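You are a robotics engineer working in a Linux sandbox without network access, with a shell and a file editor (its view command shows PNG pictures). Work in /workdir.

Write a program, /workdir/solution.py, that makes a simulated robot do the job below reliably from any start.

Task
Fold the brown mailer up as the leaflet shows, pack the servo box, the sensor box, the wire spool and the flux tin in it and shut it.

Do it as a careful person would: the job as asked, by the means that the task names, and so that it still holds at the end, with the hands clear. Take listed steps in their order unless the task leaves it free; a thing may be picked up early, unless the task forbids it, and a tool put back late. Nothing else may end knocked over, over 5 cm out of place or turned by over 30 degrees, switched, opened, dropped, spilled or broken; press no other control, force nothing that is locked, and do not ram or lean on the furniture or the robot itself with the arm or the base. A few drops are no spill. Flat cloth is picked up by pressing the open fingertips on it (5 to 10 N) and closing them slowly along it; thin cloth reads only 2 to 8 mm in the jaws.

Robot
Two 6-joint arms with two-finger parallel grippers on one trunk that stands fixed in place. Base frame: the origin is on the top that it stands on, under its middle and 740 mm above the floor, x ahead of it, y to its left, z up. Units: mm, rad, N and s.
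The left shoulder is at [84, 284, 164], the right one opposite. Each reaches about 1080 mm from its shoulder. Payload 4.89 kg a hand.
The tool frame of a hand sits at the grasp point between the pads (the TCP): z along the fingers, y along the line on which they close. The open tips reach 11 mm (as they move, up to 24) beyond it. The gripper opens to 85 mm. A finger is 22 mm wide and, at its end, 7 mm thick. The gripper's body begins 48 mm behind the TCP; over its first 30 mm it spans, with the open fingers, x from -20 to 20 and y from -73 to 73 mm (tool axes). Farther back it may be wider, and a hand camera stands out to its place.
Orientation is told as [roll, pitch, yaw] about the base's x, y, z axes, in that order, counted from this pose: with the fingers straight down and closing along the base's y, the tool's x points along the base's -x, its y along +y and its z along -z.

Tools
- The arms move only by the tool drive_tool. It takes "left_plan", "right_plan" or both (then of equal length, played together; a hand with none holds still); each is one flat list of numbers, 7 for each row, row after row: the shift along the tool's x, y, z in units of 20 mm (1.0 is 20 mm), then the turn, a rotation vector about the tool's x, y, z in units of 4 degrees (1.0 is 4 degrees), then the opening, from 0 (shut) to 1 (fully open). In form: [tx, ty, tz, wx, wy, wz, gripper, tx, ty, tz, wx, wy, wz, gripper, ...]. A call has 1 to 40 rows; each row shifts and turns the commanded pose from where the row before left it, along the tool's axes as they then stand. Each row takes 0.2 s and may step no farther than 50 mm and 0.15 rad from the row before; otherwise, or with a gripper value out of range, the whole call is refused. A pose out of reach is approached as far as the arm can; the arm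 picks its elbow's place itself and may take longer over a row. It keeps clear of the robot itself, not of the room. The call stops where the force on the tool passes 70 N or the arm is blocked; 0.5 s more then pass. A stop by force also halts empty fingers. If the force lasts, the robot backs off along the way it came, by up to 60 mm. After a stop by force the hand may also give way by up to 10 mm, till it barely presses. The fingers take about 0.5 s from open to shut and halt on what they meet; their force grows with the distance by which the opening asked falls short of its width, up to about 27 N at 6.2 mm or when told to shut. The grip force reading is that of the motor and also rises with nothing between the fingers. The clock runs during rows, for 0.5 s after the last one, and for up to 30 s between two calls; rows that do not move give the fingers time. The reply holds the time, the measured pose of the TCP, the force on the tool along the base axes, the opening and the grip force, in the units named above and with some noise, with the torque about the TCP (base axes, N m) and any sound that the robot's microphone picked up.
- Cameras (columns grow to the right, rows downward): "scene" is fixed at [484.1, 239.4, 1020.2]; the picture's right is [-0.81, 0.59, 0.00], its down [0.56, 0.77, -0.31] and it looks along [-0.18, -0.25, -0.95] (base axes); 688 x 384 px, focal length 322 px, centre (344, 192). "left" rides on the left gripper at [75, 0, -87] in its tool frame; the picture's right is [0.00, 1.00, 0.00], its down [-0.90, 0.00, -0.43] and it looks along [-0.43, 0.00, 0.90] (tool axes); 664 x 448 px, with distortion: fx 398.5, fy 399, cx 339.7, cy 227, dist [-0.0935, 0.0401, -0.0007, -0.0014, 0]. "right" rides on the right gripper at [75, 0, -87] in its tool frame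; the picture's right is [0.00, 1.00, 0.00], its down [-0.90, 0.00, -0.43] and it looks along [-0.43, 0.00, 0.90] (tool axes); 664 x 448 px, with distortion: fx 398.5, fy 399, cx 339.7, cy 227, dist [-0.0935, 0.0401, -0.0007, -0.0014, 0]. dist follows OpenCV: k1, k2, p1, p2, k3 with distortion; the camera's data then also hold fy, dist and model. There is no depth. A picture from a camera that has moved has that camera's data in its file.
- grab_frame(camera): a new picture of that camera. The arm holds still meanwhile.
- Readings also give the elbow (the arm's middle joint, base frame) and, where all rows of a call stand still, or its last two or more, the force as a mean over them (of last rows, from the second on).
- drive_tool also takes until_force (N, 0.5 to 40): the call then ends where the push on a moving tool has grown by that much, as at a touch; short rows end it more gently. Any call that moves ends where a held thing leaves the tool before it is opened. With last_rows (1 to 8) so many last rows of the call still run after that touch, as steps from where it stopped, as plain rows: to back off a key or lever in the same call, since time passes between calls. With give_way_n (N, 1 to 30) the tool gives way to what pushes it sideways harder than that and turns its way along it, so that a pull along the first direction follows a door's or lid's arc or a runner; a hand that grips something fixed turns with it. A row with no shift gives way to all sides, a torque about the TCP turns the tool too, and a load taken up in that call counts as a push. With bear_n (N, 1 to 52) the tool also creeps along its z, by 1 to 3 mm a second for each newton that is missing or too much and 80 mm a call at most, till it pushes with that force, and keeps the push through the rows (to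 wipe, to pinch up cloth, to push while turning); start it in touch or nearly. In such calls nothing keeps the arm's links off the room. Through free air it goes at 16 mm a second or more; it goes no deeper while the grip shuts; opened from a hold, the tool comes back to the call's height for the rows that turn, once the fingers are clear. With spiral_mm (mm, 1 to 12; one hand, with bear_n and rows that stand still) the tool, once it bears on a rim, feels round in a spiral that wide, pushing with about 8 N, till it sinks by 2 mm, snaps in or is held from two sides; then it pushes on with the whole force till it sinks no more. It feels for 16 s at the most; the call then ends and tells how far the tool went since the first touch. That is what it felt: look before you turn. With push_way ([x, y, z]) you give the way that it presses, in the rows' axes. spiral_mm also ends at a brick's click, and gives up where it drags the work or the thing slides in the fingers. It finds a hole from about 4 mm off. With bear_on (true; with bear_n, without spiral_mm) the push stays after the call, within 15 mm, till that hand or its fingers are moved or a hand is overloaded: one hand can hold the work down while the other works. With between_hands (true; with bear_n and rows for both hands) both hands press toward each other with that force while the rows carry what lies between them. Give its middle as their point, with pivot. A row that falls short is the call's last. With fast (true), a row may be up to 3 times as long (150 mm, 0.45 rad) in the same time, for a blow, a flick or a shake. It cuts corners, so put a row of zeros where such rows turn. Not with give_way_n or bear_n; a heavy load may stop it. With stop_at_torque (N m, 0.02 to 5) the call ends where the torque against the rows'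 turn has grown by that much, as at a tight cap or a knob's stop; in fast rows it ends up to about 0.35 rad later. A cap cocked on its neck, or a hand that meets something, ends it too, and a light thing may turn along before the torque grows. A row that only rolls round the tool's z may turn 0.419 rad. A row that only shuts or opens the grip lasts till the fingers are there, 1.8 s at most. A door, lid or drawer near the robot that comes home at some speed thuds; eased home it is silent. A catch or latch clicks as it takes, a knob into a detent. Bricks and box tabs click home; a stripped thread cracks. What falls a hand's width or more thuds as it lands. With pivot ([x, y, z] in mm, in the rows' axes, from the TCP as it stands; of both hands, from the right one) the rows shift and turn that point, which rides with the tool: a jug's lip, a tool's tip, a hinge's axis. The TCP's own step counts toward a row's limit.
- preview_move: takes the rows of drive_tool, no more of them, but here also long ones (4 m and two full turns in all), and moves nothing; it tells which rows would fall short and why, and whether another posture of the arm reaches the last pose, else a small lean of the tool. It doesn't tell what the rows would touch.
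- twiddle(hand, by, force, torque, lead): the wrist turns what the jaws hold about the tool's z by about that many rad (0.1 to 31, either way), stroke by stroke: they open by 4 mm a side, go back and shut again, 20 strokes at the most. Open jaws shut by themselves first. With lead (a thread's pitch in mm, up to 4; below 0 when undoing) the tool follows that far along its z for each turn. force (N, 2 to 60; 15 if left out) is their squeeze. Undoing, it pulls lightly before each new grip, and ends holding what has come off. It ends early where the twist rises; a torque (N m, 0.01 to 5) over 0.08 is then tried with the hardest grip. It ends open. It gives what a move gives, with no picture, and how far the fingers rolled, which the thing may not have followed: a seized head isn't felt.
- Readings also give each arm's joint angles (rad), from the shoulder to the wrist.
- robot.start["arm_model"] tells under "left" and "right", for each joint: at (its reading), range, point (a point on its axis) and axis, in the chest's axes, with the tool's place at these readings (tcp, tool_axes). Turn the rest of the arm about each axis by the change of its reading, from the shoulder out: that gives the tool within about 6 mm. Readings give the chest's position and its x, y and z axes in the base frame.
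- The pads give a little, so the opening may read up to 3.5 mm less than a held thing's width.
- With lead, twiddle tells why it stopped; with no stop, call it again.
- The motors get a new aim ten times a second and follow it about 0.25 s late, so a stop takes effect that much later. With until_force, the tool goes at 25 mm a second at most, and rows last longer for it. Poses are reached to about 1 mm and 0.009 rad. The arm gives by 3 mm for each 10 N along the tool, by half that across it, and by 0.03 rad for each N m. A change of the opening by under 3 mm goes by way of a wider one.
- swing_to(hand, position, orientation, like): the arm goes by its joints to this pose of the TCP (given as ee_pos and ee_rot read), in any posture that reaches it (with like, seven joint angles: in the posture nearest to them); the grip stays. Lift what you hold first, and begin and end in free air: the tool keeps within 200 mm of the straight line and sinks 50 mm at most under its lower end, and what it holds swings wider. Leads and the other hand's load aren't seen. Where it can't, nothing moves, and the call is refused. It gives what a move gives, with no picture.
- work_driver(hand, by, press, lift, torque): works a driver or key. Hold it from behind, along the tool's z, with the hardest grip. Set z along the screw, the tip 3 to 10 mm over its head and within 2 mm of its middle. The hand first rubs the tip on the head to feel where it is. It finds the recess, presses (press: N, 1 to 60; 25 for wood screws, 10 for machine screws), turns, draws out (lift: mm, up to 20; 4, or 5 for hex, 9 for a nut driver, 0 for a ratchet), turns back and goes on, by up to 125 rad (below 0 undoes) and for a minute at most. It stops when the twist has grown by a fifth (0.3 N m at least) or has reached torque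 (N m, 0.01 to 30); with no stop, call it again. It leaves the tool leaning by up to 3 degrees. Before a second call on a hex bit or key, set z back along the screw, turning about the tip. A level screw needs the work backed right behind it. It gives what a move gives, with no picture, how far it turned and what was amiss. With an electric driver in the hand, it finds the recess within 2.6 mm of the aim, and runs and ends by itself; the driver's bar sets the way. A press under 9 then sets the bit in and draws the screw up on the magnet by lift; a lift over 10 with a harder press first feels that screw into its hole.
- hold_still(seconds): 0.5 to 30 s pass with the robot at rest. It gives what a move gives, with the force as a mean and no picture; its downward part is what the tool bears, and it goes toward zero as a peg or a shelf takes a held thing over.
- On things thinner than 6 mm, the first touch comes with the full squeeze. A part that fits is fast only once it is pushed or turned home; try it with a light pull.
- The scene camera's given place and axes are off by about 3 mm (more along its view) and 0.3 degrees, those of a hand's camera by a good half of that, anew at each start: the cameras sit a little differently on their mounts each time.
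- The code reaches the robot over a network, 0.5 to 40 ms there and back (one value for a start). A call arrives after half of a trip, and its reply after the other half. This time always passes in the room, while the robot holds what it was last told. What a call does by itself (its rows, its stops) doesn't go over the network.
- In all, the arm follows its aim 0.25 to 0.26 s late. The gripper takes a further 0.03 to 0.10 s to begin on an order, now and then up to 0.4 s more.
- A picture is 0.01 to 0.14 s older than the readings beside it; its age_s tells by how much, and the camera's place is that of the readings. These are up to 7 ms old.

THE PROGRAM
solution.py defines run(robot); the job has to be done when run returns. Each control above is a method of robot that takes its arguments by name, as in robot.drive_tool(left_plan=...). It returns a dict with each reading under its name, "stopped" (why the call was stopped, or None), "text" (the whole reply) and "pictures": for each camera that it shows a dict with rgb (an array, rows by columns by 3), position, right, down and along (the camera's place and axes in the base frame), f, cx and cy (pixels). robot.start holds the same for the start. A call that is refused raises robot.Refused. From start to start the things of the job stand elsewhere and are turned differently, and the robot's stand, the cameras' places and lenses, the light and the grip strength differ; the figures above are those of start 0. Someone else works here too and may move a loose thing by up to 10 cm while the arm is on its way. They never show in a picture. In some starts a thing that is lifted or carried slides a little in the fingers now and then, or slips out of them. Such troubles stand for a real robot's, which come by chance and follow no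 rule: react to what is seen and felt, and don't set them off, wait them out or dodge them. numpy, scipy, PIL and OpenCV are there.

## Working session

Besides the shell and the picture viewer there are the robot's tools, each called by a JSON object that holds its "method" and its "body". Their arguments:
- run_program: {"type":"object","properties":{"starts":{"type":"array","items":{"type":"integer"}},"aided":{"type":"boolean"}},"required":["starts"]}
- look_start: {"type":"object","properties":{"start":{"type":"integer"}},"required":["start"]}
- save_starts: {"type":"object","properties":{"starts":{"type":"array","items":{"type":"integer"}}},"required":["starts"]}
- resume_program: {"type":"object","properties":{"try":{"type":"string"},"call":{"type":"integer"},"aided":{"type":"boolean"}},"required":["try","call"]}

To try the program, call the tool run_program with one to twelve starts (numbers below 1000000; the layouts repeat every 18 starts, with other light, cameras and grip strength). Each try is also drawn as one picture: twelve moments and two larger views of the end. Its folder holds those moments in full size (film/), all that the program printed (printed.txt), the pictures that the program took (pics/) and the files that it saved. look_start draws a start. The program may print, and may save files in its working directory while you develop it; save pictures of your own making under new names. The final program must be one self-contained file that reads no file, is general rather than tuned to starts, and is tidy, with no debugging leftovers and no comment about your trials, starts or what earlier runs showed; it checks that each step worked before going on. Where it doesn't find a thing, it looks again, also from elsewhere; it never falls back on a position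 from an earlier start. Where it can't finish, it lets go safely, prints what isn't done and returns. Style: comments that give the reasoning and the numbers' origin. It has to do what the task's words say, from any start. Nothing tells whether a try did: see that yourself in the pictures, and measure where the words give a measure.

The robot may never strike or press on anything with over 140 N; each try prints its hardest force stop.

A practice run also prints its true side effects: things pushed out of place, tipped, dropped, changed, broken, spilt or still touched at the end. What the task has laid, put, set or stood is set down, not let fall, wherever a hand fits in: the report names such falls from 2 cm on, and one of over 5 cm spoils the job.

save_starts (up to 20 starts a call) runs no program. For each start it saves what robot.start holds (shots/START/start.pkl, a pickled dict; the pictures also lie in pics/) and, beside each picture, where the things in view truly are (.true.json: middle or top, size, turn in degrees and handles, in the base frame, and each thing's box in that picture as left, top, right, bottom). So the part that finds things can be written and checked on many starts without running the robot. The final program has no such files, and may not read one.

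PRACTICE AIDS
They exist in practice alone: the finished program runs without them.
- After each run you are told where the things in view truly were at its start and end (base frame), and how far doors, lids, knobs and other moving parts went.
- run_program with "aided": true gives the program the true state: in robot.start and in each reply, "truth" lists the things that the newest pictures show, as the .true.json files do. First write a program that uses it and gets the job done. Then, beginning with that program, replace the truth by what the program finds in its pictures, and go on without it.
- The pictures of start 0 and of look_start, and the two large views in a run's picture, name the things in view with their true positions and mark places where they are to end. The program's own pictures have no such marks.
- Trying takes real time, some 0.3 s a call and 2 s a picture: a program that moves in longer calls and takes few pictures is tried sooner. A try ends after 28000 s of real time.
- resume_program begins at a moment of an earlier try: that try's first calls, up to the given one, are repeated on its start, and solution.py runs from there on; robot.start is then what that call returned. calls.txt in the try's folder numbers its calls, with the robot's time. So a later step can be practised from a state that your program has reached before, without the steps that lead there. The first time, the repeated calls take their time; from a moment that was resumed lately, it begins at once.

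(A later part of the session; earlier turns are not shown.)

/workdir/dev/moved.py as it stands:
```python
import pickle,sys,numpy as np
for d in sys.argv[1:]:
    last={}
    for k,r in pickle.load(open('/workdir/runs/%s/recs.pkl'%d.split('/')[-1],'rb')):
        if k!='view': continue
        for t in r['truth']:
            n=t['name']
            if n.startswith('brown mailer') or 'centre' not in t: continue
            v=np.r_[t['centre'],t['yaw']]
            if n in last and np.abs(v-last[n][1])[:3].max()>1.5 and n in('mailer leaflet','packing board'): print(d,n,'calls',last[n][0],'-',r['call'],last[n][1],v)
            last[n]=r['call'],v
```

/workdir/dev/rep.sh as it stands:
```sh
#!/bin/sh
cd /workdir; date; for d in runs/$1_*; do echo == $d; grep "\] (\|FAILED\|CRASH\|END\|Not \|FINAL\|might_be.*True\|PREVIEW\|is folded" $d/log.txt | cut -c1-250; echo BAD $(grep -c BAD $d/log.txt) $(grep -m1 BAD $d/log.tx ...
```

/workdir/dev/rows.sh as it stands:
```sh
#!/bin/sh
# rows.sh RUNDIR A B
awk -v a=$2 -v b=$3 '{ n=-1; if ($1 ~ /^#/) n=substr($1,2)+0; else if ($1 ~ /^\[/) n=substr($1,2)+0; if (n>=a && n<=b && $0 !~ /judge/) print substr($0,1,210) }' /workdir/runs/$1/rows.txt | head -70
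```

{"method": "run_program", "body": {"starts": [112,130,148,121,139,166], "aided": true}}

```text
start 112: the program ran to its end; ended at 1402 s after 649 calls; force stops 0; side effects: none; picture: runs/062_start112/film.png
truly, at the start (base frame, mm): brown mailer middle [75.0, -239.0, 2.0], turned -32.0 degrees; servo box middle [396.0, -359.0, 17.0], turned -112.0 degrees; brown mailer inside top [77.0, -235.0, 3.0], turned -32.0 degrees; sensor box middle [459.0, -491.0, 17.0], turned -122.0 degrees; wire spool middle [356.0, -440.0, 17.0], turned -116.0 degrees; flux tin middle [499.0, -410.0, 17.0], turned -96.0 degrees; mailer leaflet middle [300.0, 115.0, 133.0], turned -38.0 degrees; brown mailer right lid wing middle [252.0, -147.0, 2.0], turned to 0.0 degrees (shut 90.0, open 0.0); brown mailer tuck flap middle [206.0, -26.0, 2.0], turned to -0.0 degrees (shut 90.0, open 0.0); brown mailer lid middle [164.0, -94.0, 2.0], turned to -0.0 degrees (shut 90.0, open 0.0); brown mailer right back ear middle [217.0, -227.0, 2.0], turned to 0.0 degrees (shut 90.0, open 0.0); brown mailer back wall middle [120.0, -166.0, 2.0], turned to -0.0 degrees (shut 90.0, open 0.0); brown mailer left lid wing middle [76.0, -39.0, 2.0], turned to 0.0 degrees (shut 90.0, open 0.0)
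truly, at the end (base frame, mm): brown mailer middle [586.0, -303.0, 2.0], turned 161.0 degrees; brown mailer lid middle [585.0, -307.0, 57.0], turned to 94.3 degrees (shut 90.0, open 0.0); brown mailer right wall top middle [500.0, -275.0, 60.0], turned to 90.6 degrees (shut 90.0, open 0.0); brown mailer left wall top middle [671.0, -332.0, 60.0], turned to 90.9 degrees (shut 90.0, open 0.0); brown mailer tuck flap middle [602.0, -254.0, 29.0], turned to 84.9 degrees (shut 90.0, open 0.0); brown mailer front wall middle [604.0, -250.0, 30.0], turned to 89.7 degrees (shut 90.0, open 0.0); brown mailer back wall middle [568.0, -358.0, 31.0], turned to 88.1 degrees (shut 90.0, open 0.0); brown mailer right lid wing middle [508.0, -281.0, 36.0], turned to 92.7 degrees (shut 90.0, open 0.0); brown mailer left lid wing middle [662.0, -333.0, 36.0], turned to 92.6 degrees (shut 90.0, open 0.0); brown mailer right inner wall middle [504.0, -276.0, 31.0], turned to 88.7 degrees (shut 90.0, open 0.0); brown mailer left inner wall middle [668.0, -331.0, 31.0], turned to 88.4 degrees (shut 90.0, open 0.0); brown mailer right outer wall middle [497.0, -274.0, 31.0], turned to 89.5 degrees (shut 90.0, open 0.0); brown mailer left outer wall middle [675.0, -333.0, 31.0], turned to 89.5 degrees (shut 90.0, open 0.0); brown mailer right back ear middle [490.0, -306.0, 30.0], turned to 89.5 degrees (shut 90.0, open 0.0); brown mailer left back ear middle [661.0, -363.0, 30.0], turned to 89.5 degrees (shut 90.0, open 0.0); packing board middle [430.0, -426.0, 4.0], turned -116.0 degrees
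truly, parts that move: brown mailer right lid wing turns from 90 (shut) to 0 (open) degrees: 0 at the start, 0 to 156.1 on the way, 92.7 at the end; brown mailer tuck flap turns from 90 (shut) to 0 (open) degrees: -0 at the start, -0 to 115.5 on the way, 84.9 at the end; brown mailer lid turns from 90 (shut) to 0 (open) degrees: -0 at the start, -52.2 to 94.3 on the way, 94.3 at the end; brown mailer right back ear turns from 90 (shut) to 0 (open) degrees: 0 at the start, -19.3 to 146.9 on the way, 89.5 at the end; brown mailer back wall turns from 90 (shut) to 0 (open) degrees: -0 at the start, -0.1 to 143.3 on the way, 88.1 at the end; brown mailer left lid wing turns from 90 (shut) to 0 (open) degrees: 0 at the start, 0 to 155.6 on the way, 92.6 at the end; brown mailer right inner wall turns from 90 (shut) to 0 (open) degrees: 0 at the start, 0 to 109.3 on the way, 88.7 at the end; brown mailer left back ear turns from 90 (shut) to 0 (open) degrees: 0 at the start, -19.3 to 152.9 on the way, 89.5 at the end

start 130: the program ran to its end; ended at 1258 s after 615 calls; force stops 0; side effects: none; picture: runs/062_start130/film.png
truly, at the start (base frame, mm): brown mailer middle [75.0, -239.0, 2.0], turned -32.0 degrees; servo box middle [396.0, -359.0, 17.0], turned -112.0 degrees; brown mailer inside top [77.0, -235.0, 3.0], turned -32.0 degrees; sensor box middle [459.0, -491.0, 17.0], turned -122.0 degrees; wire spool middle [356.0, -440.0, 17.0], turned -116.0 degrees; flux tin middle [499.0, -410.0, 17.0], turned -96.0 degrees; mailer leaflet middle [300.0, 115.0, 133.0], turned -38.0 degrees; brown mailer right lid wing middle [252.0, -147.0, 2.0], turned to 0.0 degrees (shut 90.0, open 0.0); brown mailer tuck flap middle [206.0, -26.0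, 2.0], turned to -0.0 degrees (shut 90.0, open 0.0); brown mailer right back ear middle [217.0, -227.0, 2.0], turned to 0.0 degrees (shut 90.0, open 0.0); brown mailer lid middle [164.0, -94.0, 2.0], turned to -0.0 degrees (shut 90.0, open 0.0); packing board middle [430.0, -426.0, 4.0], turned -116.0 degrees; brown mailer right inner wall middle [234.0, -336.0, 2.0], turned to 0.0 degrees (shut 90.0, open 0.0); brown mailer right wall top middle [207.0, -320.0, 2.0], turned to 0.0 degrees (shut 90.0, open 0.0); brown mailer back wall middle [120.0, -166.0, 2.0], turned to -0.0 degrees (shut 90.0, open 0.0)
truly, at the end (base frame, mm): brown mailer middle [299.0, -174.0, 2.0], turned -7.0 degrees; brown mailer right wall top middle [389.0, -185.0, 59.0], turned to 93.6 degrees (shut 90.0, open 0.0); brown mailer lid middle [300.0, -172.0, 57.0], turned to 93.2 degrees (shut 90.0, open 0.0); brown mailer right lid wing middle [380.0, -181.0, 36.0], turned to 93.9 degrees (shut 90.0, open 0.0); brown mailer right outer wall middle [392.0, -185.0, 31.0], turned to 89.5 degrees (shut 90.0, open 0.0); brown mailer right inner wall middle [385.0, -184.0, 31.0], turned to 85.7 degrees (shut 90.0, open 0.0); brown mailer right back ear middle [393.0, -153.0, 30.0], turned to 89.5 degrees (shut 90.0, open 0.0); brown mailer back wall middle [306.0, -117.0, 31.0], turned to 89.2 degrees (shut 90.0, open 0.0); brown mailer tuck flap middle [293.0, -226.0, 29.0], turned to 86.1 degrees (shut 90.0, open 0.0); brown mailer front wall middle [292.0, -230.0, 30.0], turned to 89.6 degrees (shut 90.0, open 0.0); brown mailer left wall top middle [210.0, -163.0, 60.0], turned to 91.0 degrees (shut 90.0, open 0.0); brown mailer left lid wing middle [220.0, -162.0, 36.0], turned to 93.5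 degrees (shut 90.0, open 0.0); brown mailer left outer wall middle [206.0, -163.0, 31.0], turned to 89.5 degrees (shut 90.0, open 0.0); brown mailer left inner wall middle [214.0, -163.0, 31.0], turned to 88.3 degrees (shut 90.0, open 0.0); mailer leaflet middle [300.0, 115.0, 133.0], turned -38.0 degrees; packing board middle [430.0, -426.0, 4.0], turned -116.0 degrees
truly, parts that move: brown mailer right lid wing turns from 90 (shut) to 0 (open) degrees: 0 at the start, 0 to 157.9 on the way, 93.9 at the end; brown mailer tuck flap turns from 90 (shut) to 0 (open) degrees: -0 at the start, -0 to 110.6 on the way, 86.1 at the end; brown mailer right back ear turns from 90 (shut) to 0 (open) degrees: 0 at the start, -8 to 150.6 on the way, 89.5 at the end; brown mailer lid turns from 90 (shut) to 0 (open) degrees: -0 at the start, -45.7 to 93.3 on the way, 93.2 at the end; brown mailer right inner wall turns from 90 (shut) to 0 (open) degrees: 0 at the start, 0 to 108.1 on the way, 85.7 at the end; brown mailer right wall top turns from 90 (shut) to 0 (open) degrees: 0 at the start, 0 to 99.3 on the way, 93.6 at the end; brown mailer back wall turns from 90 (shut) to 0 (open) degrees: -0 at the start, -0.1 to 138.7 on the way, 89.2 at the end; brown mailer left lid wing turns from 90 (shut) to 0 (open) degrees: 0 at the start, 0 to 157.7 on the way, 93.5 at the end

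start 148: the program ran to its end; ended at 1567 s after 756 calls; force stops 0; side effects: none; picture: runs/062_start148/film.png
truly, at the start (base frame, mm): brown mailer middle [75.0, -239.0, 2.0], turned -32.0 degrees; servo box middle [396.0, -359.0, 17.0], turned -112.0 degrees; brown mailer inside top [77.0, -235.0, 3.0], turned -32.0 degrees; sensor box middle [459.0, -491.0, 17.0], turned -122.0 degrees; wire spool middle [356.0, -440.0, 17.0], turned -116.0 degrees; flux tin middle [499.0, -410.0, 17.0], turned -96.0 degrees; mailer leaflet middle [300.0, 115.0, 133.0], turned -38.0 degrees; brown mailer right lid wing middle [252.0, -147.0, 2.0], turned to 0.0 degrees (shut 90.0, open 0.0); packing board middle [430.0, -426.0, 4.0], turned -116.0 degrees; brown mailer tuck flap middle [206.0, -26.0, 2.0], turned to -0.0 degrees (shut 90.0, open 0.0)
truly, at the end (base frame, mm): brown mailer middle [396.0, -182.0, 2.0], turned -2.0 degrees; brown mailer right wall top middle [486.0, -184.0, 59.0], turned to 92.1 degrees (shut 90.0, open 0.0); brown mailer lid middle [396.0, -177.0, 57.0], turned to 95.3 degrees (shut 90.0, open 0.0); brown mailer right lid wing middle [477.0, -180.0, 36.0], turned to 91.3 degrees (shut 90.0, open 0.0); brown mailer right inner wall middle [482.0, -184.0, 31.0], turned to 87.2 degrees (shut 90.0, open 0.0); brown mailer right outer wall middle [489.0, -185.0, 31.0], turned to 89.5 degrees (shut 90.0, open 0.0); brown mailer right back ear middle [487.0, -151.0, 30.0], turned to 89.5 degrees (shut 90.0, open 0.0); brown mailer right front ear middle [485.0, -216.0, 29.0], turned to 89.5 degrees (shut 90.0, open 0.0); packing board middle [431.0, -424.0, 4.0], turned -117.0 degrees; brown mailer tuck flap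 middle [394.0, -233.0, 29.0], turned to 83.8 degrees (shut 90.0, open 0.0); brown mailer front wall middle [394.0, -238.0, 30.0], turned to 89.7 degrees (shut 90.0, open 0.0); brown mailer back wall middle [398.0, -124.0, 31.0], turned to 87.1 degrees (shut 90.0, open 0.0); brown mailer left wall top middle [306.0, -179.0, 59.0], turned to 92.5 degrees (shut 90.0, open 0.0); brown mailer left lid wing middle [316.0, -174.0, 36.0], turned to 94.0 degrees (shut 90.0, open 0.0); brown mailer left inner wall middle [310.0, -179.0, 31.0], turned to 86.7 degrees (shut 90.0, open 0.0); brown mailer left outer wall middle [302.0, -178.0, 31.0], turned to 89.5 degrees (shut 90.0, open 0.0)
truly, parts that move: brown mailer right lid wing turns from 90 (shut) to 0 (open) degrees: 0 at the start, 0 to 153.9 on the way, 91.3 at the end; brown mailer tuck flap turns from 90 (shut) to 0 (open) degrees: -0 at the start, -0 to 112.9 on the way, 83.8 at the end; brown mailer right back ear turns from 90 (shut) to 0 (open) degrees: 0 at the start, -7.5 to 147.9 on the way, 89.5 at the end; brown mailer lid turns from 90 (shut) to 0 (open) degrees: -0 at the start, -44.7 to 95.4 on the way, 95.3 at the end; brown mailer back wall turns from 90 (shut) to 0 (open) degrees: -0 at the start, -0.1 to 138.4 on the way, 87.1 at the end; brown mailer right outer wall turns from 90 (shut) to 0 (open) degrees: -0 at the start, -0 to 90.3 on the way, 89.5 at the end; brown mailer right wall top turns from 90 (shut) to 0 (open) degrees: 0 at the start, 0 to 99 on the way, 92.1 at the end; brown mailer right inner wall turns from 90 (shut) to 0 (open) degrees: 0 at the start, 0 to 110 on the way, 87.2 at the end

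start 121: the program ran to its end; ended at 1239 s after 600 calls; force stops 0; side effects: none; picture: runs/062_start121/film.png
truly, at the start (base frame, mm): brown mailer middle [62.0, -210.0, 2.0], turned -40.0 degrees; servo box middle [382.0, -408.0, 17.0], turned -97.0 degrees; brown mailer inside top [65.0, -207.0, 3.0], turned -40.0 degrees; sensor box middle [477.0, -519.0, 17.0], turned -107.0 degrees; wire spool middle [364.0, -497.0, 17.0], turned -101.0 degrees; flux tin middle [494.0, -431.0, 17.0], turned -81.0 degrees; mailer leaflet middle [404.0, 13.0, 133.0], turned -58.0 degrees
truly, at the end (base frame, mm): brown mailer middle [203.0, -55.0, 2.0], turned -62.0 degrees; brown mailer left wall top middle [161.0, 25.0, 60.0], turned to 90.9 degrees (shut 90.0, open 0.0); brown mailer lid middle [206.0, -54.0, 57.0], turned to 93.9 degrees (shut 90.0, open 0.0); brown mailer left lid wing middle [168.0, 18.0, 36.0], turned to 93.8 degrees (shut 90.0, open 0.0); brown mailer left inner wall middle [163.0, 21.0, 31.0], turned to 88.4 degrees (shut 90.0, open 0.0); brown mailer left outer wall middle [159.0, 28.0, 31.0], turned to 89.5 degrees (shut 90.0, open 0.0); brown mailer left front ear middle [133.0, 9.0, 30.0], turned to 89.5 degrees (shut 90.0, open 0.0); brown mailer left back ear middle [189.0, 40.0, 30.0], turned to 89.5 degrees (shut 90.0, open 0.0); brown mailer tuck flap middle [157.0, -80.0, 29.0], turned to 85.3 degrees (shut 90.0, open 0.0); brown mailer front wall middle [153.0, -82.0, 30.0], turned to 88.9 degrees (shut 90.0, open 0.0); brown mailer back wall middle [254.0, -28.0, 31.0], turned to 88.5 degrees (shut 90.0, open 0.0); brown mailer right wall top middle [246.0, -135.0, 59.0], turned to 91.7 degrees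 (shut 90.0, open 0.0); brown mailer right lid wing middle [244.0, -125.0, 36.0], turned to 94.1 degrees (shut 90.0, open 0.0); brown mailer right inner wall middle [244.0, -131.0, 31.0], turned to 87.6 degrees (shut 90.0, open 0.0); brown mailer right outer wall middle [247.0, -138.0, 31.0], turned to 89.5 degrees (shut 90.0, open 0.0); mailer leaflet middle [404.0, 13.0, 133.0], turned -58.0 degrees
truly, parts that move: brown mailer right lid wing turns from 90 (shut) to 0 (open) degrees: 0 at the start, 0 to 158 on the way, 94.1 at the end; brown mailer right back ear turns from 90 (shut) to 0 (open) degrees: 0 at the start, -8.8 to 147.4 on the way, 89.5 at the end; brown mailer right inner wall turns from 90 (shut) to 0 (open) degrees: 0 at the start, 0 to 108.1 on the way, 87.6 at the end; brown mailer lid turns from 90 (shut) to 0 (open) degrees: -0 at the start, -41.8 to 94 on the way, 93.9 at the end; brown mailer tuck flap turns from 90 (shut) to 0 (open) degrees: -0 at the start, -0 to 111.8 on the way, 85.3 at the end; brown mailer back wall turns from 90 (shut) to 0 (open) degrees: -0 at the start, -0 to 139.1 on the way, 88.5 at the end; brown mailer left lid wing turns from 90 (shut) to 0 (open) degrees: 0 at the start, 0 to 157.7 on the way, 93.8 at the end; brown mailer left back ear turns from 90 (shut) to 0 (open) degrees: 0 at the start, -8.8 to 150.9 on the way, 89.5 at the end

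start 139: the program ran to its end; ended at 952 s after 454 calls; force stops 0; side effects: servo box was dropped, not set down; servo box was let fall 15 cm into its place; picture: runs/062_start139/film.png
truly, at the start (base frame, mm): brown mailer middle [62.0, -210.0, 2.0], turned -40.0 degrees; servo box middle [382.0, -408.0, 17.0], turned -97.0 degrees; brown mailer inside top [65.0, -207.0, 3.0], turned -40.0 degrees; sensor box middle [477.0, -519.0, 17.0], turned -107.0 degrees; wire spool middle [364.0, -497.0, 17.0], turned -101.0 degrees; flux tin middle [494.0, -431.0, 17.0], turned -81.0 degrees; mailer leaflet middle [400.0, 14.0, 133.0], turned -58.0 degrees; brown mailer right lid wing middle [250.0, -145.0, 2.0], turned to 0.0 degrees (shut 90.0, open 0.0); brown mailer tuck flap middle [222.0, -18.0, 2.0], turned to -0.0 degrees (shut 90.0, open 0.0); brown mailer right back ear middle [204.0, -218.0, 2.0], turned to 0.0 degrees (shut 90.0, open 0.0); brown mailer lid middle [170.0, -79.0, 2.0], turned to -0.0 degrees (shut 90.0, open 0.0)
truly, at the end (base frame, mm): brown mailer middle [346.0, -236.0, 2.0], turned 133.0 degrees; servo box middle [355.0, -258.0, 12.0], turned -31.0 degrees; brown mailer inside top [343.0, -238.0, 3.0], turned 133.0 degrees; sensor box middle [477.0, -519.0, 17.0], turned -107.0 degrees; wire spool middle [364.0, -497.0, 17.0], turned -101.0 degrees; flux tin middle [494.0, -431.0, 17.0], turned -81.0 degrees; brown mailer tuck flap middle [268.0, -308.0, 183.0], turned to 28.9 degrees (shut 90.0, open 0.0); brown mailer lid middle [285.0, -292.0, 109.0], turned to -23.3 degrees (shut 90.0, open 0.0); brown mailer right lid wing middle [215.0, -216.0, 110.0], turned to 0.2 degrees (shut 90.0,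 open 0.0); brown mailer left lid wing middle [354.0, -368.0, 110.0], turned to 0.2 degrees (shut 90.0, open 0.0); brown mailer right wall top middle [285.0, -169.0, 59.0], turned to 92.7 degrees (shut 90.0, open 0.0); brown mailer left wall top middle [407.0, -302.0, 59.0], turned to 93.2 degrees (shut 90.0, open 0.0); brown mailer back wall middle [304.0, -275.0, 31.0], turned to 87.2 degrees (shut 90.0, open 0.0); brown mailer right back ear middle [261.0, -192.0, 30.0], turned to 89.5 degrees (shut 90.0, open 0.0); brown mailer left back ear middle [383.0, -324.0, 30.0], turned to 89.5 degrees (shut 90.0, open 0.0); brown mailer right inner wall middle [288.0, -172.0, 31.0], turned to 86.6 degrees (shut 90.0, open 0.0)
truly, parts that move: brown mailer right lid wing turns from 90 (shut) to 0 (open) degrees: 0 at the start, 0 to 0.4 on the way, 0.2 at the end; brown mailer tuck flap turns from 90 (shut) to 0 (open) degrees: -0 at the start, -0 to 58.5 on the way, 28.9 at the end; brown mailer right back ear turns from 90 (shut) to 0 (open) degrees: 0 at the start, -9.4 to 147.4 on the way, 89.5 at the end; brown mailer lid turns from 90 (shut) to 0 (open) degrees: -0 at the start, -42.6 to 13.6 on the way, -23.3 at the end; brown mailer right inner wall turns from 90 (shut) to 0 (open) degrees: 0 at the start, 0 to 108.9 on the way, 86.6 at the end; brown mailer back wall turns from 90 (shut) to 0 (open) degrees: -0 at the start, -0 to 139.3 on the way, 87.2 at the end; brown mailer left lid wing turns from 90 (shut) to 0 (open) degrees: 0 at the start, 0 to 0.4 on the way, 0.2 at the end; brown mailer left back ear turns from 90 (shut) to 0 (open) degrees: 0 at the start, -9.4 to 149.4 on the way, 89.5 at the end

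start 166: the simulator could not run this start; take another
```

```bash
cd /workdir && dev/rep.sh 062; tail -60 runs/062_start139/log.txt | cut -c1-220
```

```text
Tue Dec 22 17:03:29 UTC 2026
== runs/062_start112
[649 t1402] FINAL front=89 back=88 lid=94 tuck=84 fe+=89 be+=89 w+=92 o+=89 t+=90 i+=88 fe-=89 be-=89 w-=92 o-=89 t-=90 i-=88
[649 t1402] The mailer is folded, packed and shut.
[649 t1402] END cpu 61 real 1112 7997 2
BAD 1 [424 t956] glance m1.00 s0.00 moved [-1.4 0. 0. ] err [-4. 1.4 0. ] BAD
== runs/062_start121
[314 t691] (the right arm fell short)
[432 t904] (the flux tin does not show where it was)
[441 t919] (the flux tin is not in the fingers)
[600 t1239] FINAL front=88 back=88 lid=93 tuck=85 fe+=89 be+=89 w+=94 o+=89 t+=91 i+=87 fe-=89 be-=89 w-=93 o-=89 t-=90 i-=88
[600 t1239] The mailer is folded, packed and shut.
[600 t1239] END cpu 44 real 974 7994 2
BAD 1 [449 t942] look err [ 0.8 5. -0.4] back=86(-0) o+=90(+0) t+=92(-2) i+=87(+3) BAD
== runs/062_start130
[615 t1258] FINAL front=89 back=89 lid=93 tuck=86 fe+=89 be+=89 w+=93 o+=89 t+=93 i+=85 fe-=89 be-=89 w-=93 o-=89 t-=91 i-=88
[615 t1258] The mailer is folded, packed and shut.
[615 t1258] END cpu 51 real 1017 8007 2
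BAD 0
== runs/062_start139
[185 t413] (the right arm fell short)
[220 t488] (the right arm fell short)
[287 t632] (the right arm fell short)
[416 t894] (the right arm has no free way)
[432 t922] (the right arm fell short)
[435 t930] (the right arm has no free way)
[435 t930] (the right arm has no free way)
[438 t932] (the right arm has no free way)
[438 t932] (the right arm has no free way)
[441 t934] (the right arm has no free way)
[441 t934] (the right arm has no free way)
[444 t936] (the right arm has no free way)
[444 t936] (the right arm has no free way)
[447 t939] (the right arm has no free way)
[447 t939] (the right arm has no free way)
[450 t941] Not finished: the servo box does not get to its place.
[450 t941] Not packed: servo box, sensor box, wire spool, flux tin
[454 t952] END cpu 46 real 726 8026 2
BAD 0
== runs/062_start148
[172 t353] (the mailer does not look as it did)
[523 t1105] (the servo box is not in the fingers)
[756 t1566] FINAL front=89 back=87 lid=95 tuck=83 fe+=89 be+=89 w+=91 o+=89 t+=92 i+=87 fe-=89 be-=89 w-=94 o-=89 t-=92 i-=86
[756 t1566] The mailer is folded, packed and shut.
[756 t1566] END cpu 68 real 1197 8017 2
BAD 24 [118 t255] look err [-0.4 1. -0.1] back=0(+10) lid=-0(-16) BAD
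runs/062_start148 packing board calls 520 - 529 [ 430. -426.    4. -116.] [ 431. -424.    4. -117.]
[263 t582]       judge [263] right match 0.98 stray 0.00 sig [1.1 0.9 0.3] [4.2, 1.9] 0.1s
[263 t582]     look err [ 0.3 -0.4 -0.1] front=90(+0) fe-=89(+4) be-=86(+5) 
[265 t586]     glance m1.00 s0.00 moved [-0.3 -0.3  0. ] err [ 0.  -0.7 -0.1] be-=86(+5) 
[266 t586]   prepared right [-221.8   -0.    43.3] [ 50.   -0.  -86.6] hold (array([ 34.2, -56.4,  51. ]), array([-25.9,   0. , -96.6])) cpu 30 real 479 mem 245
[266 t586] raise the left side
[276 t611]       judge [276] right match 0.97 stray 0.00 sig [1.1 1.  0.4] [2.0] 0.1s
[276 t611]     look err [-0.1 -0.5 -0.2] be-=86(+4) o-=47(+1) 
[276 t611]   slide right clamp [-140.1 -195.5    2.8] [ 223.9 -111.5  137.8] 21
[282 t624]     glance m0.98 s0.00 moved [ 0.1 -2.7 -0.4] err [-0.2 -3.2 -0.6] be-=86(+4) 
[287 t632] (the right arm fell short)
[292 t640]       judge [292] left match 0.99 stray 0.00 sig [1.1 0.9 0.3] [] 0.0s
[292 t640]     look err [ 0.2 -0.6 -0.3] be-=86(+4) 
[292 t640]   slide left clamp [  11.1 -224.7  -12.3] [ 291.1 -168.7  122.7] 24
[295 t648]     glance m0.99 s0.00 moved [-0.3 -1.7 -0.4] err [ 0.3 -2.4 -0.7]  
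[307 t673]     glance m1.00 s0.00 moved [-0.2 -0.9  0.2] err [ 2.1 -1.2  0.9] be-=86(+4) 
[316 t688]       judge [316] right match 0.96 stray 0.00 sig [1.2 1.3 0.4] [2.3, 3.4] 0.0s
[318 t694]       judge [316, 318] right match 0.97 stray 0.00 sig [0.8 0.8 0.3] [1.8, 2.8] 0.1s
[321 t704]       judge [316, 318, 321] right match 0.97 stray 0.00 sig [0.7 0.7 0.3] [1.6, 2.5] 0.1s
[321 t704]     look err [ 0.1 -0.9 -0.2] back=87(+1) lid=-21(-2) 
[324 t714]     glance m1.00 s0.00 moved [ 1.8 -2.  -0. ] err [-2.1 -0.6 -0.2]  
[325 t714]   prepared right [-207.4  -13.8   84.4] [ 34.2  16.3 -92.5] hold (array([90. , 29.8, 47.6]), array([  0. ,  30.1, -95.4])) cpu 35 real 572 mem 245
[325 t714] roll the left side in
[353 t768]       judge [353] left match 0.88 stray 0.00 sig [1.  1.  0.4] [0.0, 0.0, 0.0, 1.4] 0.2s
[353 t768]     look err [-1.2 -2.4  0.9] back=88(-0) o-=90(+0) t-=95(-5) i-=85(+5) 
[353 t768]   slide left clamp [ 288.7 -179.   117.9] [ 344.7 -235.   132.9] 3
[356 t777]     glance m0.98 s0.00 moved [ 0.6  0.8 -0.4] err [-0.8 -3.3  0.5]  
[368 t792]     glance m0.99 s0.00 moved [ 2.  -1.4 -0.2] err [-3.   0.4 -0.3]  
[374 t799]     glance m1.00 s0.00 moved [ 0.1  0.3 -0.1] err [0.  0.2 0.6]  
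[375 t799]   prepared left [221.8   0.   43.3] [-50.    0.  -86.6] hold (array([-89.8, -20. ,  51.8]), array([   0.,    0., -100.])) cpu 39 real 631 mem 245
[375 t799] raise the right side
[385 t824]       judge [385] left match 0.98 stray 0.00 sig [0.9 1.  0.4] [1.9] 0.1s
[385 t824]     look err [-0.1 -0.9 -0.5] o+=49(+0) 
[387 t827]     glance m0.92 s0.00 moved [-1.   1.2  0. ] err [ 1.5 -1.  -0.5]  
[388 t827]   prepared left [204.   -0.   80.8] [-50.    0.  -86.6] hold (array([-89.8, -20. ,  51.8]), array([   0.,    0., -100.])) cpu 40 real 653 mem 245
[388 t827] roll the right side in
[413 t884]       judge [413] right match 0.96 stray 0.00 sig [0.8 0.8 0.5] [0.0, 0.0, 0.0, 1.5] 0.2s
[413 t884]     look err [-2.6 -0.5 -0.6] back=87(+1) o+=90(+0) t+=93(-3) i+=87(+3) 
[413 t884] pack the servo box
[415 t892]     things 415 left serv [ 0.2 -0.9 -1.1  0. ] sens [ 0.1 -1.1  0.2 -0.5] wire [ 0.9 -0.2  0.   0. ] flux [ 0.9 -0.6  0.  -0.5]
[416 t894] (the right arm has no free way)
[418 t899]       judge [418] right match 0.94 stray 0.00 sig [0.8 0.8 0.5] [] 0.0s
[418 t899]     look err [-1.9 -0.4 -0.4]  
[420 t903]     things 420 right serv [-0.4 -1.6 -0.8  0. ] sens [-1.1 -1.4 -1.  -0.5] wire [-0.5 -0.2  0.   0. ] flux [-0.5 -1.6  0.  -0.5]
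[422 t905]     things 422 left serv [ 0.3 -0.4 -1.1  0. ] sens [-0.  -0.7 -1.  -0.5] wire [0.7 0.3 0.  0. ] flux [ 0.7 -0.5  0.  -0.5]
[425 t909]     things 425 right serv [-0.6 -1.3 -0.8  0. ]
[432 t922] (the right arm fell short)
[435 t930] (the right arm has no free way)
[435 t930] (the right arm has no free way)
[438 t932] (the right arm has no free way)
[438 t932] (the right arm has no free way)
[441 t934] (the right arm has no free way)
[441 t934] (the right arm has no free way)
[444 t936] (the right arm has no free way)
[444 t936] (the right arm has no free way)
[447 t939] (the right arm has no free way)
[447 t939] (the right arm has no free way)
[450 t941] Not finished: the servo box does not get to its place.
[450 t941] Not packed: servo box, sensor box, wire spool, flux tin
[450 t941] The mailer is not known to be shut.
[454 t952] END cpu 46 real 726 8026 2
```

```bash
cd /workdir && cat src/80_job.py
```

```text
# ---------------------------------------------------------------------------- the job
MOST_TRIES, MOST_MISHAPS = 6, 10
SPRUNG_LIDS = [{"lid": lid, "tuck": 70.0} for lid in (42.0, 53.0, 62.0)]  # about SET_SHARE of a right angle


class Step:
    """A piece of folding: its task, the Worker's method that carries it out, and what Lookout.look is to expect after it."""

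    def __init__(self, name, make_task, action, outcomes, limits):
        self.name, self.make_task, self.action, self.outcomes, self.limits = name, make_task, action, outcomes, limits

    def task(self):
        return self.make_task()


def side_name(s):
    return "right" if s > 0 else "left"


class Job(Worker):
    """Each stage of the leaflet lists the steps that the pictures show to be still open; they are done till none is left."""

    def __init__(self, robot):
        super().__init__(robot)
        self.tries, self.last_step = collections.Counter(), None
        self.owed = None  # the arguments of a look that has to be taken before anything else is done
        self.clicked, self.lid_down = {s: False for s in SIDES}, False

    def short(self, name, angle, good, enough):
        """Whether a step is due. After two tries, less will do."""
        return angle < (good if self.tries[name] < 2 else enough)

    def pushes(self, dwell, tilt=0):
        return functools.partial(self.push, dwell=dwell, tilt=tilt)

    def wall_steps(self, F):
        """Flat card cannot be gripped, so each wall is first started by its outermost rim."""
        def ears(wall, value):
            return {(wall + " ear", s): value for s in SIDES}

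        def start_front():
            """Once started, the wall no longer passes under the mast, and a blank that is still long may be wedged for good."""
            sequel = Task(front_pushes({**F, "front": 22}), ON_FLOOR) if F["back"] < 28 else None
            edges = [(x, -WALL_Y - WALL_HEIGHT) for x in (-55, -32, 32, 55)]
            return Task(picks(F, ["front"], edges, 50, 15), ON_FLOOR, sequel=sequel)

        def start_tuck():
            return Task(picks(F, ["tuck"], [(x, TUCK_END) for x in (-30, 0, 30)], 55, 15), ON_LID)

        if F["front"] < STARTED:
            yield Step("start the front wall", start_front, self.pick, [{"front": 22}], {"front": (0, 60)})
        elif self.short("fold the front wall", F["front"], 83, 76):
            yield Step("fold the front wall", lambda: Task(front_pushes(F), ON_FLOOR), self.pushes(10),
                       [{"front": 87, **ears("front", -10)}, {}], {"front": (0, 105), **ears("front", (-35, 10))})
        if F["back"] < 28 and F["back"] + F["lid"] + F["tuck"] < STARTED:
            yield Step("start the tuck flap", start_tuck, self.pick, [{"tuck": 23}], {"tuck": (0, 60)})
        elif F["back"] < 28:
            yield Step("raise the back wall", lambda: Task(back_raises(F), ON_FLOOR + ON_SIDE_FLAPS), self.pushes(2),
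                       [{"back": 44}, {}], {"back": (0, 75), "tuck": (0, 50)})
        elif self.short("fold the back wall", F["back"], 70, 62):
            yield Step("fold the back wall", lambda: Task(back_overbends(F), lid_stops(F), ("lid", "tuck")), self.pushes(10),
                       [{"back": 80, "lid": -29, **ears("back", -7)}, {}],
                       {"back": (30, 100), "lid": (-50, 20), "tuck": (0, 50), **ears("back", (-35, 10))})

    def ear_steps(self, F):
        for s, wall in itertools.product(SIDES, ("back", "front")):
            ear, name = (wall + " ear", s), f"fold the {side_name(s)} {wall} ear"
            if self.short(name, F[ear], 79, 70):
                yield Step(name, lambda ear=ear: Task(ear_pushes(F, ear), ON_FRONT), self.pushes(10), [{ear: 87}, {}],
                           {ear: (-25, 115), wall: (F[wall] - 14, F[wall] + 6)})

    def side_steps(self, F):
        """One side is finished before the other is begun, for its double wall is what keeps the box square."""
        for s in sorted(SIDES, key=lambda s: -F["outer", s]):
            outer, top, inner = double_wall(s)[:3]
            name, caught = f"roll the {side_name(s)} side in", latched(F, -s)
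            if latched(F, s) and (self.clicked[s] or self.tries[name] >= 3):
                continue
            if F[outer] < 25 and F[top] < 25:
                holds = ON_DOUBLE_WALL[-s] if caught else ON_FRONT
                yield Step(f"raise the {side_name(s)} side", lambda s=s, holds=holds: Task(side_raises(F, s), holds, tilt=s),
                           self.pushes(3, s), [{outer: 47}, {}], {outer: (0, 90)})
            else:
                moves = (side_rolls if F[top] + F[inner] < 50 else side_rerolls)({**F, "back": 90}, s)
                holds = (ON_DOUBLE_WALL[-s],) if caught else (ear_clamps(F, -s), [("back ear", -s)])
                yield Step(name, lambda moves=moves, holds=holds: Task(moves, *holds), functools.partial(self.latch, s=s),
                           [{**{panel: 90 for panel in double_wall(s)}, "back": 89}, {outer: 50, top: 42, inner: 67}, {}],
                           {outer: (20, 62), top: (32, 70), inner: (46, 90), "back": (65, 95)})
            if F[outer] > 25:
                return

    def latch(self, hand, move, s):
        self.clicked[s] = self.roll(hand, move)
        self.let_go()

    def wing_steps(self, F):
        for s in SIDES:
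            wing, name = ("wing", s), f"fold the {side_name(s)} wing"
            if F["lid"] < 30 and self.short(name, F[wing], 87, 82):
                yield Step(name, lambda s=s: Task(wing_pushes(F, s), tuck_clamps(F), ["tuck"]), self.pushes(10),
                           [{wing: 93}, {}], {wing: (-10, 130)})

    def lid_steps(self, F):
        holds = wall_top_holds(1) + wall_top_holds(-1), double_wall(1) + double_wall(-1)
        sights = [{}], {"lid": (-40, 70), "tuck": (20, 130)}
        if F["lid"] < 30 and self.short("bend the tuck flap", F["tuck"], 45, 35):
            yield Step("bend the tuck flap", lambda: Task(tuck_bends(F), *holds), functools.partial(self.bend, dwell=8),
                       [{"tuck": 58}, {}], {"tuck": (10, 110), "lid": (F["lid"] - 14, F["lid"] + 25)})
        elif not shut(F):
            yield Step("tuck the lid in", lambda: Task(lid_sweeps(F), *holds), self.shut_lid, *sights)
        elif not self.lid_down:
            yield Step("see that the lid stays down", lambda: Task(lid_presses(F)), self.check_lid, *sights)

    def shut_lid(self, hand, move):
        self.lid_down = False
        self.tuck_in(hand, move)
        self.see_lid()

    def check_lid(self, hand, move):
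        self.lid_down = self.try_lid(hand, move)
        self.see_lid()

    def see_lid(self):
        """The hands keep clear of a lid that has sprung up till they have seen that it has not."""
        self.mailer = self.mailer.folded(SPRUNG_LIDS[1])
        self.let_go()
        if not self.might_be(SPRUNG_LIDS).any():
            self.mailer = self.mailer.folded({"lid": 90.0, "tuck": 90.0})

    def next_step(self, steps, slides, mishaps):
        """The first step that the hands can do in comfort; failing that, the mailer is slid, and None is returned.
        The more often that was done already, the less comfort is asked for."""
        merits = []
        if mishaps in (3, 6, 8) and not slides and self.make_room(steps[0].task, elsewhere=True):
            return None
        for step in steps:
            step.task.shake(self.rng, 2 * max(mishaps, self.tries[step.name] - 1))
            merits.append((step.task.staff(self.room, self.mailer, self.holding) or [-np.inf])[0] - step.task.ideal)
            if merits[-1] > -(7 if self.mailer.folds["front"] > 70 else 12) - 4 * slides - mishaps:
                return step
        if slides < 8 and any(self.make_room(step.task) for step in steps):
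            return None
        if not np.nanmax(merits + [-np.inf]) > -np.inf:
            raise NoWay(f"the hands find no way to {steps[0].name}")
        return steps[np.nanargmax(merits)]

    def recover(self, trouble, mishaps):
        """Get the hands off the mailer. If that has not helped before, the arms start afresh from plain postures."""
        print(f"({trouble})")
        self.room.caution = np.clip(self.room.caution + trouble.caution, -8, 15)
        # Trouble that comes again may be due to a wrong reading of what the last step did.
        last = self.last_step
        again = dict(outcomes=[{}] + last.outcomes[:1], limits=last.limits) if last and mishaps > 1 else {}
        self.owed = self.owed or dict(place=8.0, **again)
        self.retreat()
        lost = isinstance(trouble, Lost)
        if mishaps % 2 == 0:
            for hand in HANDS + HANDS[:1]:
                with contextlib.suppress(Trouble):
                    self.go_home(hand)
        if lost and mishaps > 1:
            self.seek_mailer()

    def catch_up(self):
        if self.owed:
            self.look(**self.owed)
            self.owed = None

    def carry_out(self, step):
        if self.tries[step.name]:  # the card may have slid in the holding fingers
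            self.let_go()
        hand, move = self.prepare(step.task)
        print(step.name)
        self.tries[step.name] += 1
        self.last_step = step
        # If the step is broken off, it is likeliest that nothing has changed.
        self.doubts, self.owed = 0, dict(outcomes=step.outcomes[::-1], limits=step.limits, place=8.0)
        step.action(hand, move)
        self.owed = dict(outcomes=step.outcomes, limits=step.limits)
        self.catch_up()

    def fold(self, stage):
        slides = mishaps = 0
        while True:
            try:
                self.catch_up()
                steps = list(stage(self.mailer.folds))
                if not steps or self.tries[steps[0].name] >= MOST_TRIES:
                    break
                step = self.next_step([step for step in steps if self.tries[step.name] < MOST_TRIES], slides, mishaps)
                slides = 0 if step else slides + 1
                if step:
                    self.carry_out(step)
                    mishaps = self.room.caution = 0
            except Trouble as trouble:
                slides, mishaps = 0, mishaps + 1
                if mishaps > MOST_MISHAPS:
                    raise
                self.recover(trouble, mishaps)
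        if steps:
            raise Trouble(f"{MOST_TRIES} tries to {steps[0].name} failed")

    def in_place(self, thing, tolerance):
        if thing.place is None:
            return False
        off = self.mailer.from_base(np.r_[thing.place[:2], 0])[:2] - thing.spot
        askew = 0 if thing.round else wrap(thing.place[2] - self.mailer.yaw, 180)
        return length(off) + abs(askew) / 3 < tolerance

    def fetch(self, thing, mishaps):
        """Bring one thing into the box, or to its spot if it is in there already."""
        task = Task(stowings(self.mailer.folds, thing), fetch_from=thing.slab().origin)

        def ways():
            """(merit, hand, move) for each hand that can both take the thing and stow it."""
            pairs = [(task.staff(self.room, self.mailer, None, [hand]), self.best_grasp(thing, thing.grips(), [hand]))
                     for hand in HANDS]
            return [(staffing[0] + grasp.merit, *staffing[1:3]) for staffing, grasp in pairs if staffing and grasp]

        def draw_near(elsewhere):
            hands = [hand for hand in HANDS if self.best_grasp(thing, thing.grips(), [hand])] or HANDS
            if elsewhere or (task.staff(self.room, self.mailer, None, hands) or [-np.inf])[0] < task.ideal - 7:
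                self.make_room(task, hands, elsewhere)
            self.let_go()

        self.let_go()
        if thing.foot != CARD:
            draw_near(mishaps % 3 == 2)
            if (self.best_grasp(thing, thing.grips()) or [-np.inf])[0] < -4:
                self.bring_out(thing, mishaps > 1)
                draw_near(False)
        if not ways():
            raise NoWay(f"no hand can take the {thing.name} into the box")
        _, hand, move = max(ways(), key=lambda way: way[0] + self.rng.uniform(0, 5 * mishaps))
        self.clear_away(OTHER[hand], self.swept(hand, move))
        self.pick_up(thing, thing.grips(), hand)
        self.stow(hand, move, thing)
        self.doubts = 0

    def put_back(self, thing):
        """A thing that is still in a hand goes back to where it was taken from."""
        with contextlib.suppress(Surprise):
            if self.arms.carrying:
                self.check_load(thing)
                self.set_down(thing)

    def pack(self, thing):
        print(f"pack the {thing.name}")
        for attempt in range(MOST_MISHAPS + 2):
            try:
                self.put_back(thing)
                if self.owed or thing.place is None:
                    self.catch_up()
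                    self.search(thing)
                if not self.in_place(thing, 7 + 2 * attempt):
                    self.fetch(thing, attempt)
                thing.packed = self.in_place(thing, 7 + 2 * attempt)
            except Trouble as trouble:
                self.recover(trouble, attempt + 1)
            if thing.packed:
                self.room.caution = 0.0
                return
        raise Trouble(f"the {thing.name} does not get to its place")

    def stand_clear(self):
        self.let_go()
        for hand in HANDS:
            with contextlib.suppress(Trouble):
                self.park(hand, (self.mailer.origin[None] + BOX_HEIGHT / 2 * EZ, np.array([110.0])))

    def work(self):
        self.survey()
        for stage in (self.wall_steps, self.ear_steps, self.side_steps):
            self.fold(stage)
        for thing in self.things:
            self.pack(thing)
        self.fold(self.wing_steps)
        self.fold(self.lid_steps)
        if self.might_be([{("wing", s): 5.0} for s in SIDES]).any():
            raise Trouble("a wing of the lid may be sticking out")
        self.stand_clear()


def run(robot):
    job = Job(robot)
    try:
        job.work()
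        print("The mailer is folded, packed and shut.")
    except (Trouble, robot.Refused) as trouble:
        print(f"Not finished: {trouble}.")
        print("Not packed:", ", ".join(thing.name for thing in job.things if not thing.packed) or "nothing")
        print("The mailer is not known to be shut.")
        with contextlib.suppress(Trouble, robot.Refused):
            if job.mailer:
                job.unload()
                job.retreat()
```

```bash
cd /workdir && dev/rows.sh 062_start139 413 454 | cut -c1-260; sed -n 425,440p runs/062_start139/calls.txt | cut -c1-400
```

```text
[413 t884]     look err [-2.6 -0.5 -0.6] back=87(+1) o+=90(+0) t+=93(-3) i+=87(+3) 
[413 t884] pack the servo box
 #414 l t892 [  3.2  87.7 343.2] F [ 0.2 -0.   0.3] w0.1  H [ 0.2  0.1 -0.8] [2.6 0.5] 1   
[415 t892]     things 415 left serv [ 0.2 -0.9 -1.1  0. ] sens [ 0.1 -1.1  0.2 -0.5] wire [ 0.9 -0.2  0.   0. ] flux [ 0.9 -0.6  0.  -0.5]
 #416 l t894 [ 94.8 -50.2 436.4] F [ 0.3  0.7 -0.4] w0.1  H [-1.  -0.2  0.5] [2.6 0.5] 1   
[416 t894] (the right arm has no free way)
 #417 r t899 [-37.8 -89.9 314. ] F [-0.1 -0.2 -0.1] w36.5  H [-0.1  0.1  0. ] [2.6 0.5] 1   
[418 t899]     look err [-1.9 -0.4 -0.4]  
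 #419 r t903 [-164.    29.9  332.9] F [-0.3  0.   0.4] w36.5  H [-0.1  0.9  0.8] [1.9 0.4] 0   
[420 t903]     things 420 right serv [-0.4 -1.6 -0.8  0. ] sens [-1.1 -1.4 -1.  -0.5] wire [-0.5 -0.2  0.   0. ] flux [-0.5 -1.6  0.  -0.5]
 #421 l t905 [  4.2  88.9 343.7] F [-0.6 -0.  -0. ] w0.1  H [ 0.   0.  -0.6] [1.9 0.4] 0   
[422 t905]     things 422 left serv [ 0.3 -0.4 -1.1  0. ] sens [-0.  -0.7 -1.  -0.5] wire [0.7 0.3 0.  0. ] flux [ 0.7 -0.5  0.  -0.5]
 #423 l t907 [ 30.8  -5.1 382.4] F [ 0.2 -0.8  0.6] w0.1  H [0.7 0.7 0.5] [1.9 0.4] 0   
 #424 r t909 [-168.4   76.5  130.9] F [-0.   0.1 -0.6] w72.5  H [-0.7  0.3 -0.1] [1.9 0.4] 0   
[425 t909]     things 425 right serv [-0.6 -1.3 -0.8  0. ]
 #426 r t910 [-153.3   87.9   67.5] F [-0.6 -0.3 -1.1] w72.5  H [ 0.1  0.  -0.5] [1.9 0.4] 0   
 #427 r t913 [-147.5   93.5   34.5] F [-0.2  0.3 -0.3] w72.5  H [-0.5  0.2  0.1] [1.9 0.4] 0   
 #428 r t914 [-147.6   93.3   34.8] F [0.3 0.1 2.3] w51.2  H [-0.6 -0.2 -0.3] [1.9 0.4] 0   
 #429 r t915 [-147.4   93.4   44.2] F [ 0.4 -0.3 -0.8] w51.2  H [ 0.4 -0.3 -1. ] [1.9 0.4] 0   
 #430 r t916 [-160.2   83.7  102.7] F [-0.3  0.3  0.5] w51.2  H [0.1 0.1 0.5] [1.9 0.4] 0   
 #431 r t920 [-217.2 -106.8  109.4] F [ 0.1 -0.3 -0. ] w51.2  H [-1.   0.2 -0.6] [1.9 0.4] 0   
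 #432 r t922 [-209.7 -118.5   71.7] F [ 0.1  0.4 -0.9] w51.2  H [ 0.1 -0.2  1.1] [1.9 0.4] 0   
[432 t922] (the right arm fell short)
 #433 l t925 [ 412.1 -315.7  331.3] F [-0.3 -0.3  0. ] w0.1  H [0.2 0.5 0.2] [1.9 0.4] 0   
 #434 r t929 [  2.8  63.9 328.9] F [-0.4  0.6  0.9] w51.2  H [-0.1 -0.6  0.3] [1.9 0.4] 0   
 #435 l t930 [ 411.6 -315.8  331.5] F [-0.3 -0.1 -0.2] w0.1  H [ 0.  -0.1 -0.1] [1.9 0.4] 0   
[435 t930] (the right arm has no free way)
[435 t930] (the right arm has no free way)
 #436 l t930 [ 411.6 -315.8  331.5] F [ 0.2  0.1 -0.1] w0.1  H [-0.  -0.5 -0.5] [1.9 0.4] 0   
 #437 r t931 [  2.8  63.9 328.8] F [-0.2 -0.1 -0.1] w51.2  H [-0.9  0.2 -0.5] [1.9 0.4] 0   
 #438 l t932 [ 411.6 -315.8  331.5] F [ 0.  -0.1 -0. ] w0.1  H [-0.1 -0.3  0.3] [1.9 0.4] 0   
[438 t932] (the right arm has no free way)
[438 t932] (the right arm has no free way)
 #439 l t933 [ 411.6 -315.8  331.5] F [ 0.   0.1 -0.2] w0.1  H [-0.1 -0.1  0.4] [1.9 0.4] 0   
 #440 r t934 [  2.8  63.9 328.9] F [-0.2  0.1 -0.2] w51.2  H [ 0.1  0.4 -0.4] [1.9 0.4] 0   
 #441 l t934 [ 411.6 -315.8  331.5] F [ 0.4 -0.2 -0. ] w0.1  H [-0.1 -0.4 -0.8] [1.9 0.4] 0   
[441 t934] (the right arm has no free way)
[441 t934] (the right arm has no free way)
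 #442 l t935 [ 411.6 -315.8  331.5] F [ 0.2 -0.1  0.1] w0.1  H [-0.2 -0.6 -0.2] [1.9 0.4] 0   
 #443 r t936 [  2.8  63.9 328.9] F [ 0.2 -0.1 -0.1] w51.2  H [-0.6 -1.7 -0.9] [1.9 0.4] 0   
 #444 l t936 [ 411.6 -315.8  331.5] F [-0.1  0.2  0.1] w0.1  H [-0.7  0.1  0.5] [1.9 0.4] 0   
[444 t936] (the right arm has no free way)
[444 t936] (the right arm has no free way)
 #445 l t937 [ 411.6 -315.8  331.5] F [ 0.2 -0.3 -0.2] w0.1  H [ 0.9 -0.8 -0.9] [1.9 0.4] 0   
 #446 r t938 [  2.8  63.9 328.9] F [-0.1  0.1 -0.1] w51.2  H [-1.2 -1.   0.1] [1.9 0.4] 0   
 #447 l t939 [ 411.6 -315.8  331.5] F [0.3 0.2 0. ] w0.1  H [ 0.2 -0.8  0.3] [1.9 0.4] 0   
[447 t939] (the right arm has no free way)
[447 t939] (the right arm has no free way)
 #448 l t940 [ 411.6 -315.8  331.5] F [ 0.1 -0.2 -0.1] w0.1  H [ 0.7 -0.3 -0.8] [1.9 0.4] 0   
 #449 r t940 [  2.8  63.9 328.8] F [-0.1 -0.2 -0.1] w51.2  H [-0.9 -1.   0.5] [1.9 0.4] 0   
 #450 l t941 [ 411.6 -315.8  331.5] F [-0.2 -0.1  0. ] w0.1  H [ 0.3  0.4 -0.5] [1.9 0.4] 0   
[450 t941] Not finished: the servo box does not get to its place.
[450 t941] Not packed: servo box, sensor box, wire spool, flux tin
[450 t941] The mailer is not known to be shut.
 #451 r t948 [  1.8  64.  184.8] F [ 0.1 -1.1  1. ] w51.2 lid=-24 tuck=30 H [-0.1 -0.   0.7] [1.9 0.4] 0  stopped in row 31 (right hand): the force on the tool changed by as much as was asked; the commanded pos
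 #452 l t948 [ 412.3 -315.3  330.3] F [ 0.4 -0.5 -0.2] w0.1  H [ 0.1 -0.1  1.9] [1.9 0.4] 0   
 #453 r t950 [  1.8  64.2 184.8] F [0.1 0.  0.1] w72.2  H [-0.3 -0.2 -0.5] [1.9 0.4] 0   
 #454 r t952 [  2.6  64.8 264.8] F [1.  0.  0.5] w72.2 lid=-23 tuck=28 H [ 0.2 -0.1  0.3] [1.9 0.4] 0   
[454 t952] END cpu 46 real 726 8026 2
425 909.3 s grab_frame
426 910.5 s drive_tool
427 912.7 s drive_tool
428 914.2 s drive_tool
429 915.2 s drive_tool
430 916.3 s drive_tool
431 920.3 s drive_tool
432 921.6 s drive_tool
433 925.2 s drive_tool
434 929.0 s drive_tool
435 929.7 s drive_tool
436 930.5 s drive_tool
437 931.2 s drive_tool
438 932.0 s drive_tool
439 932.8 s drive_tool
440 933.5 s drive_tool
```

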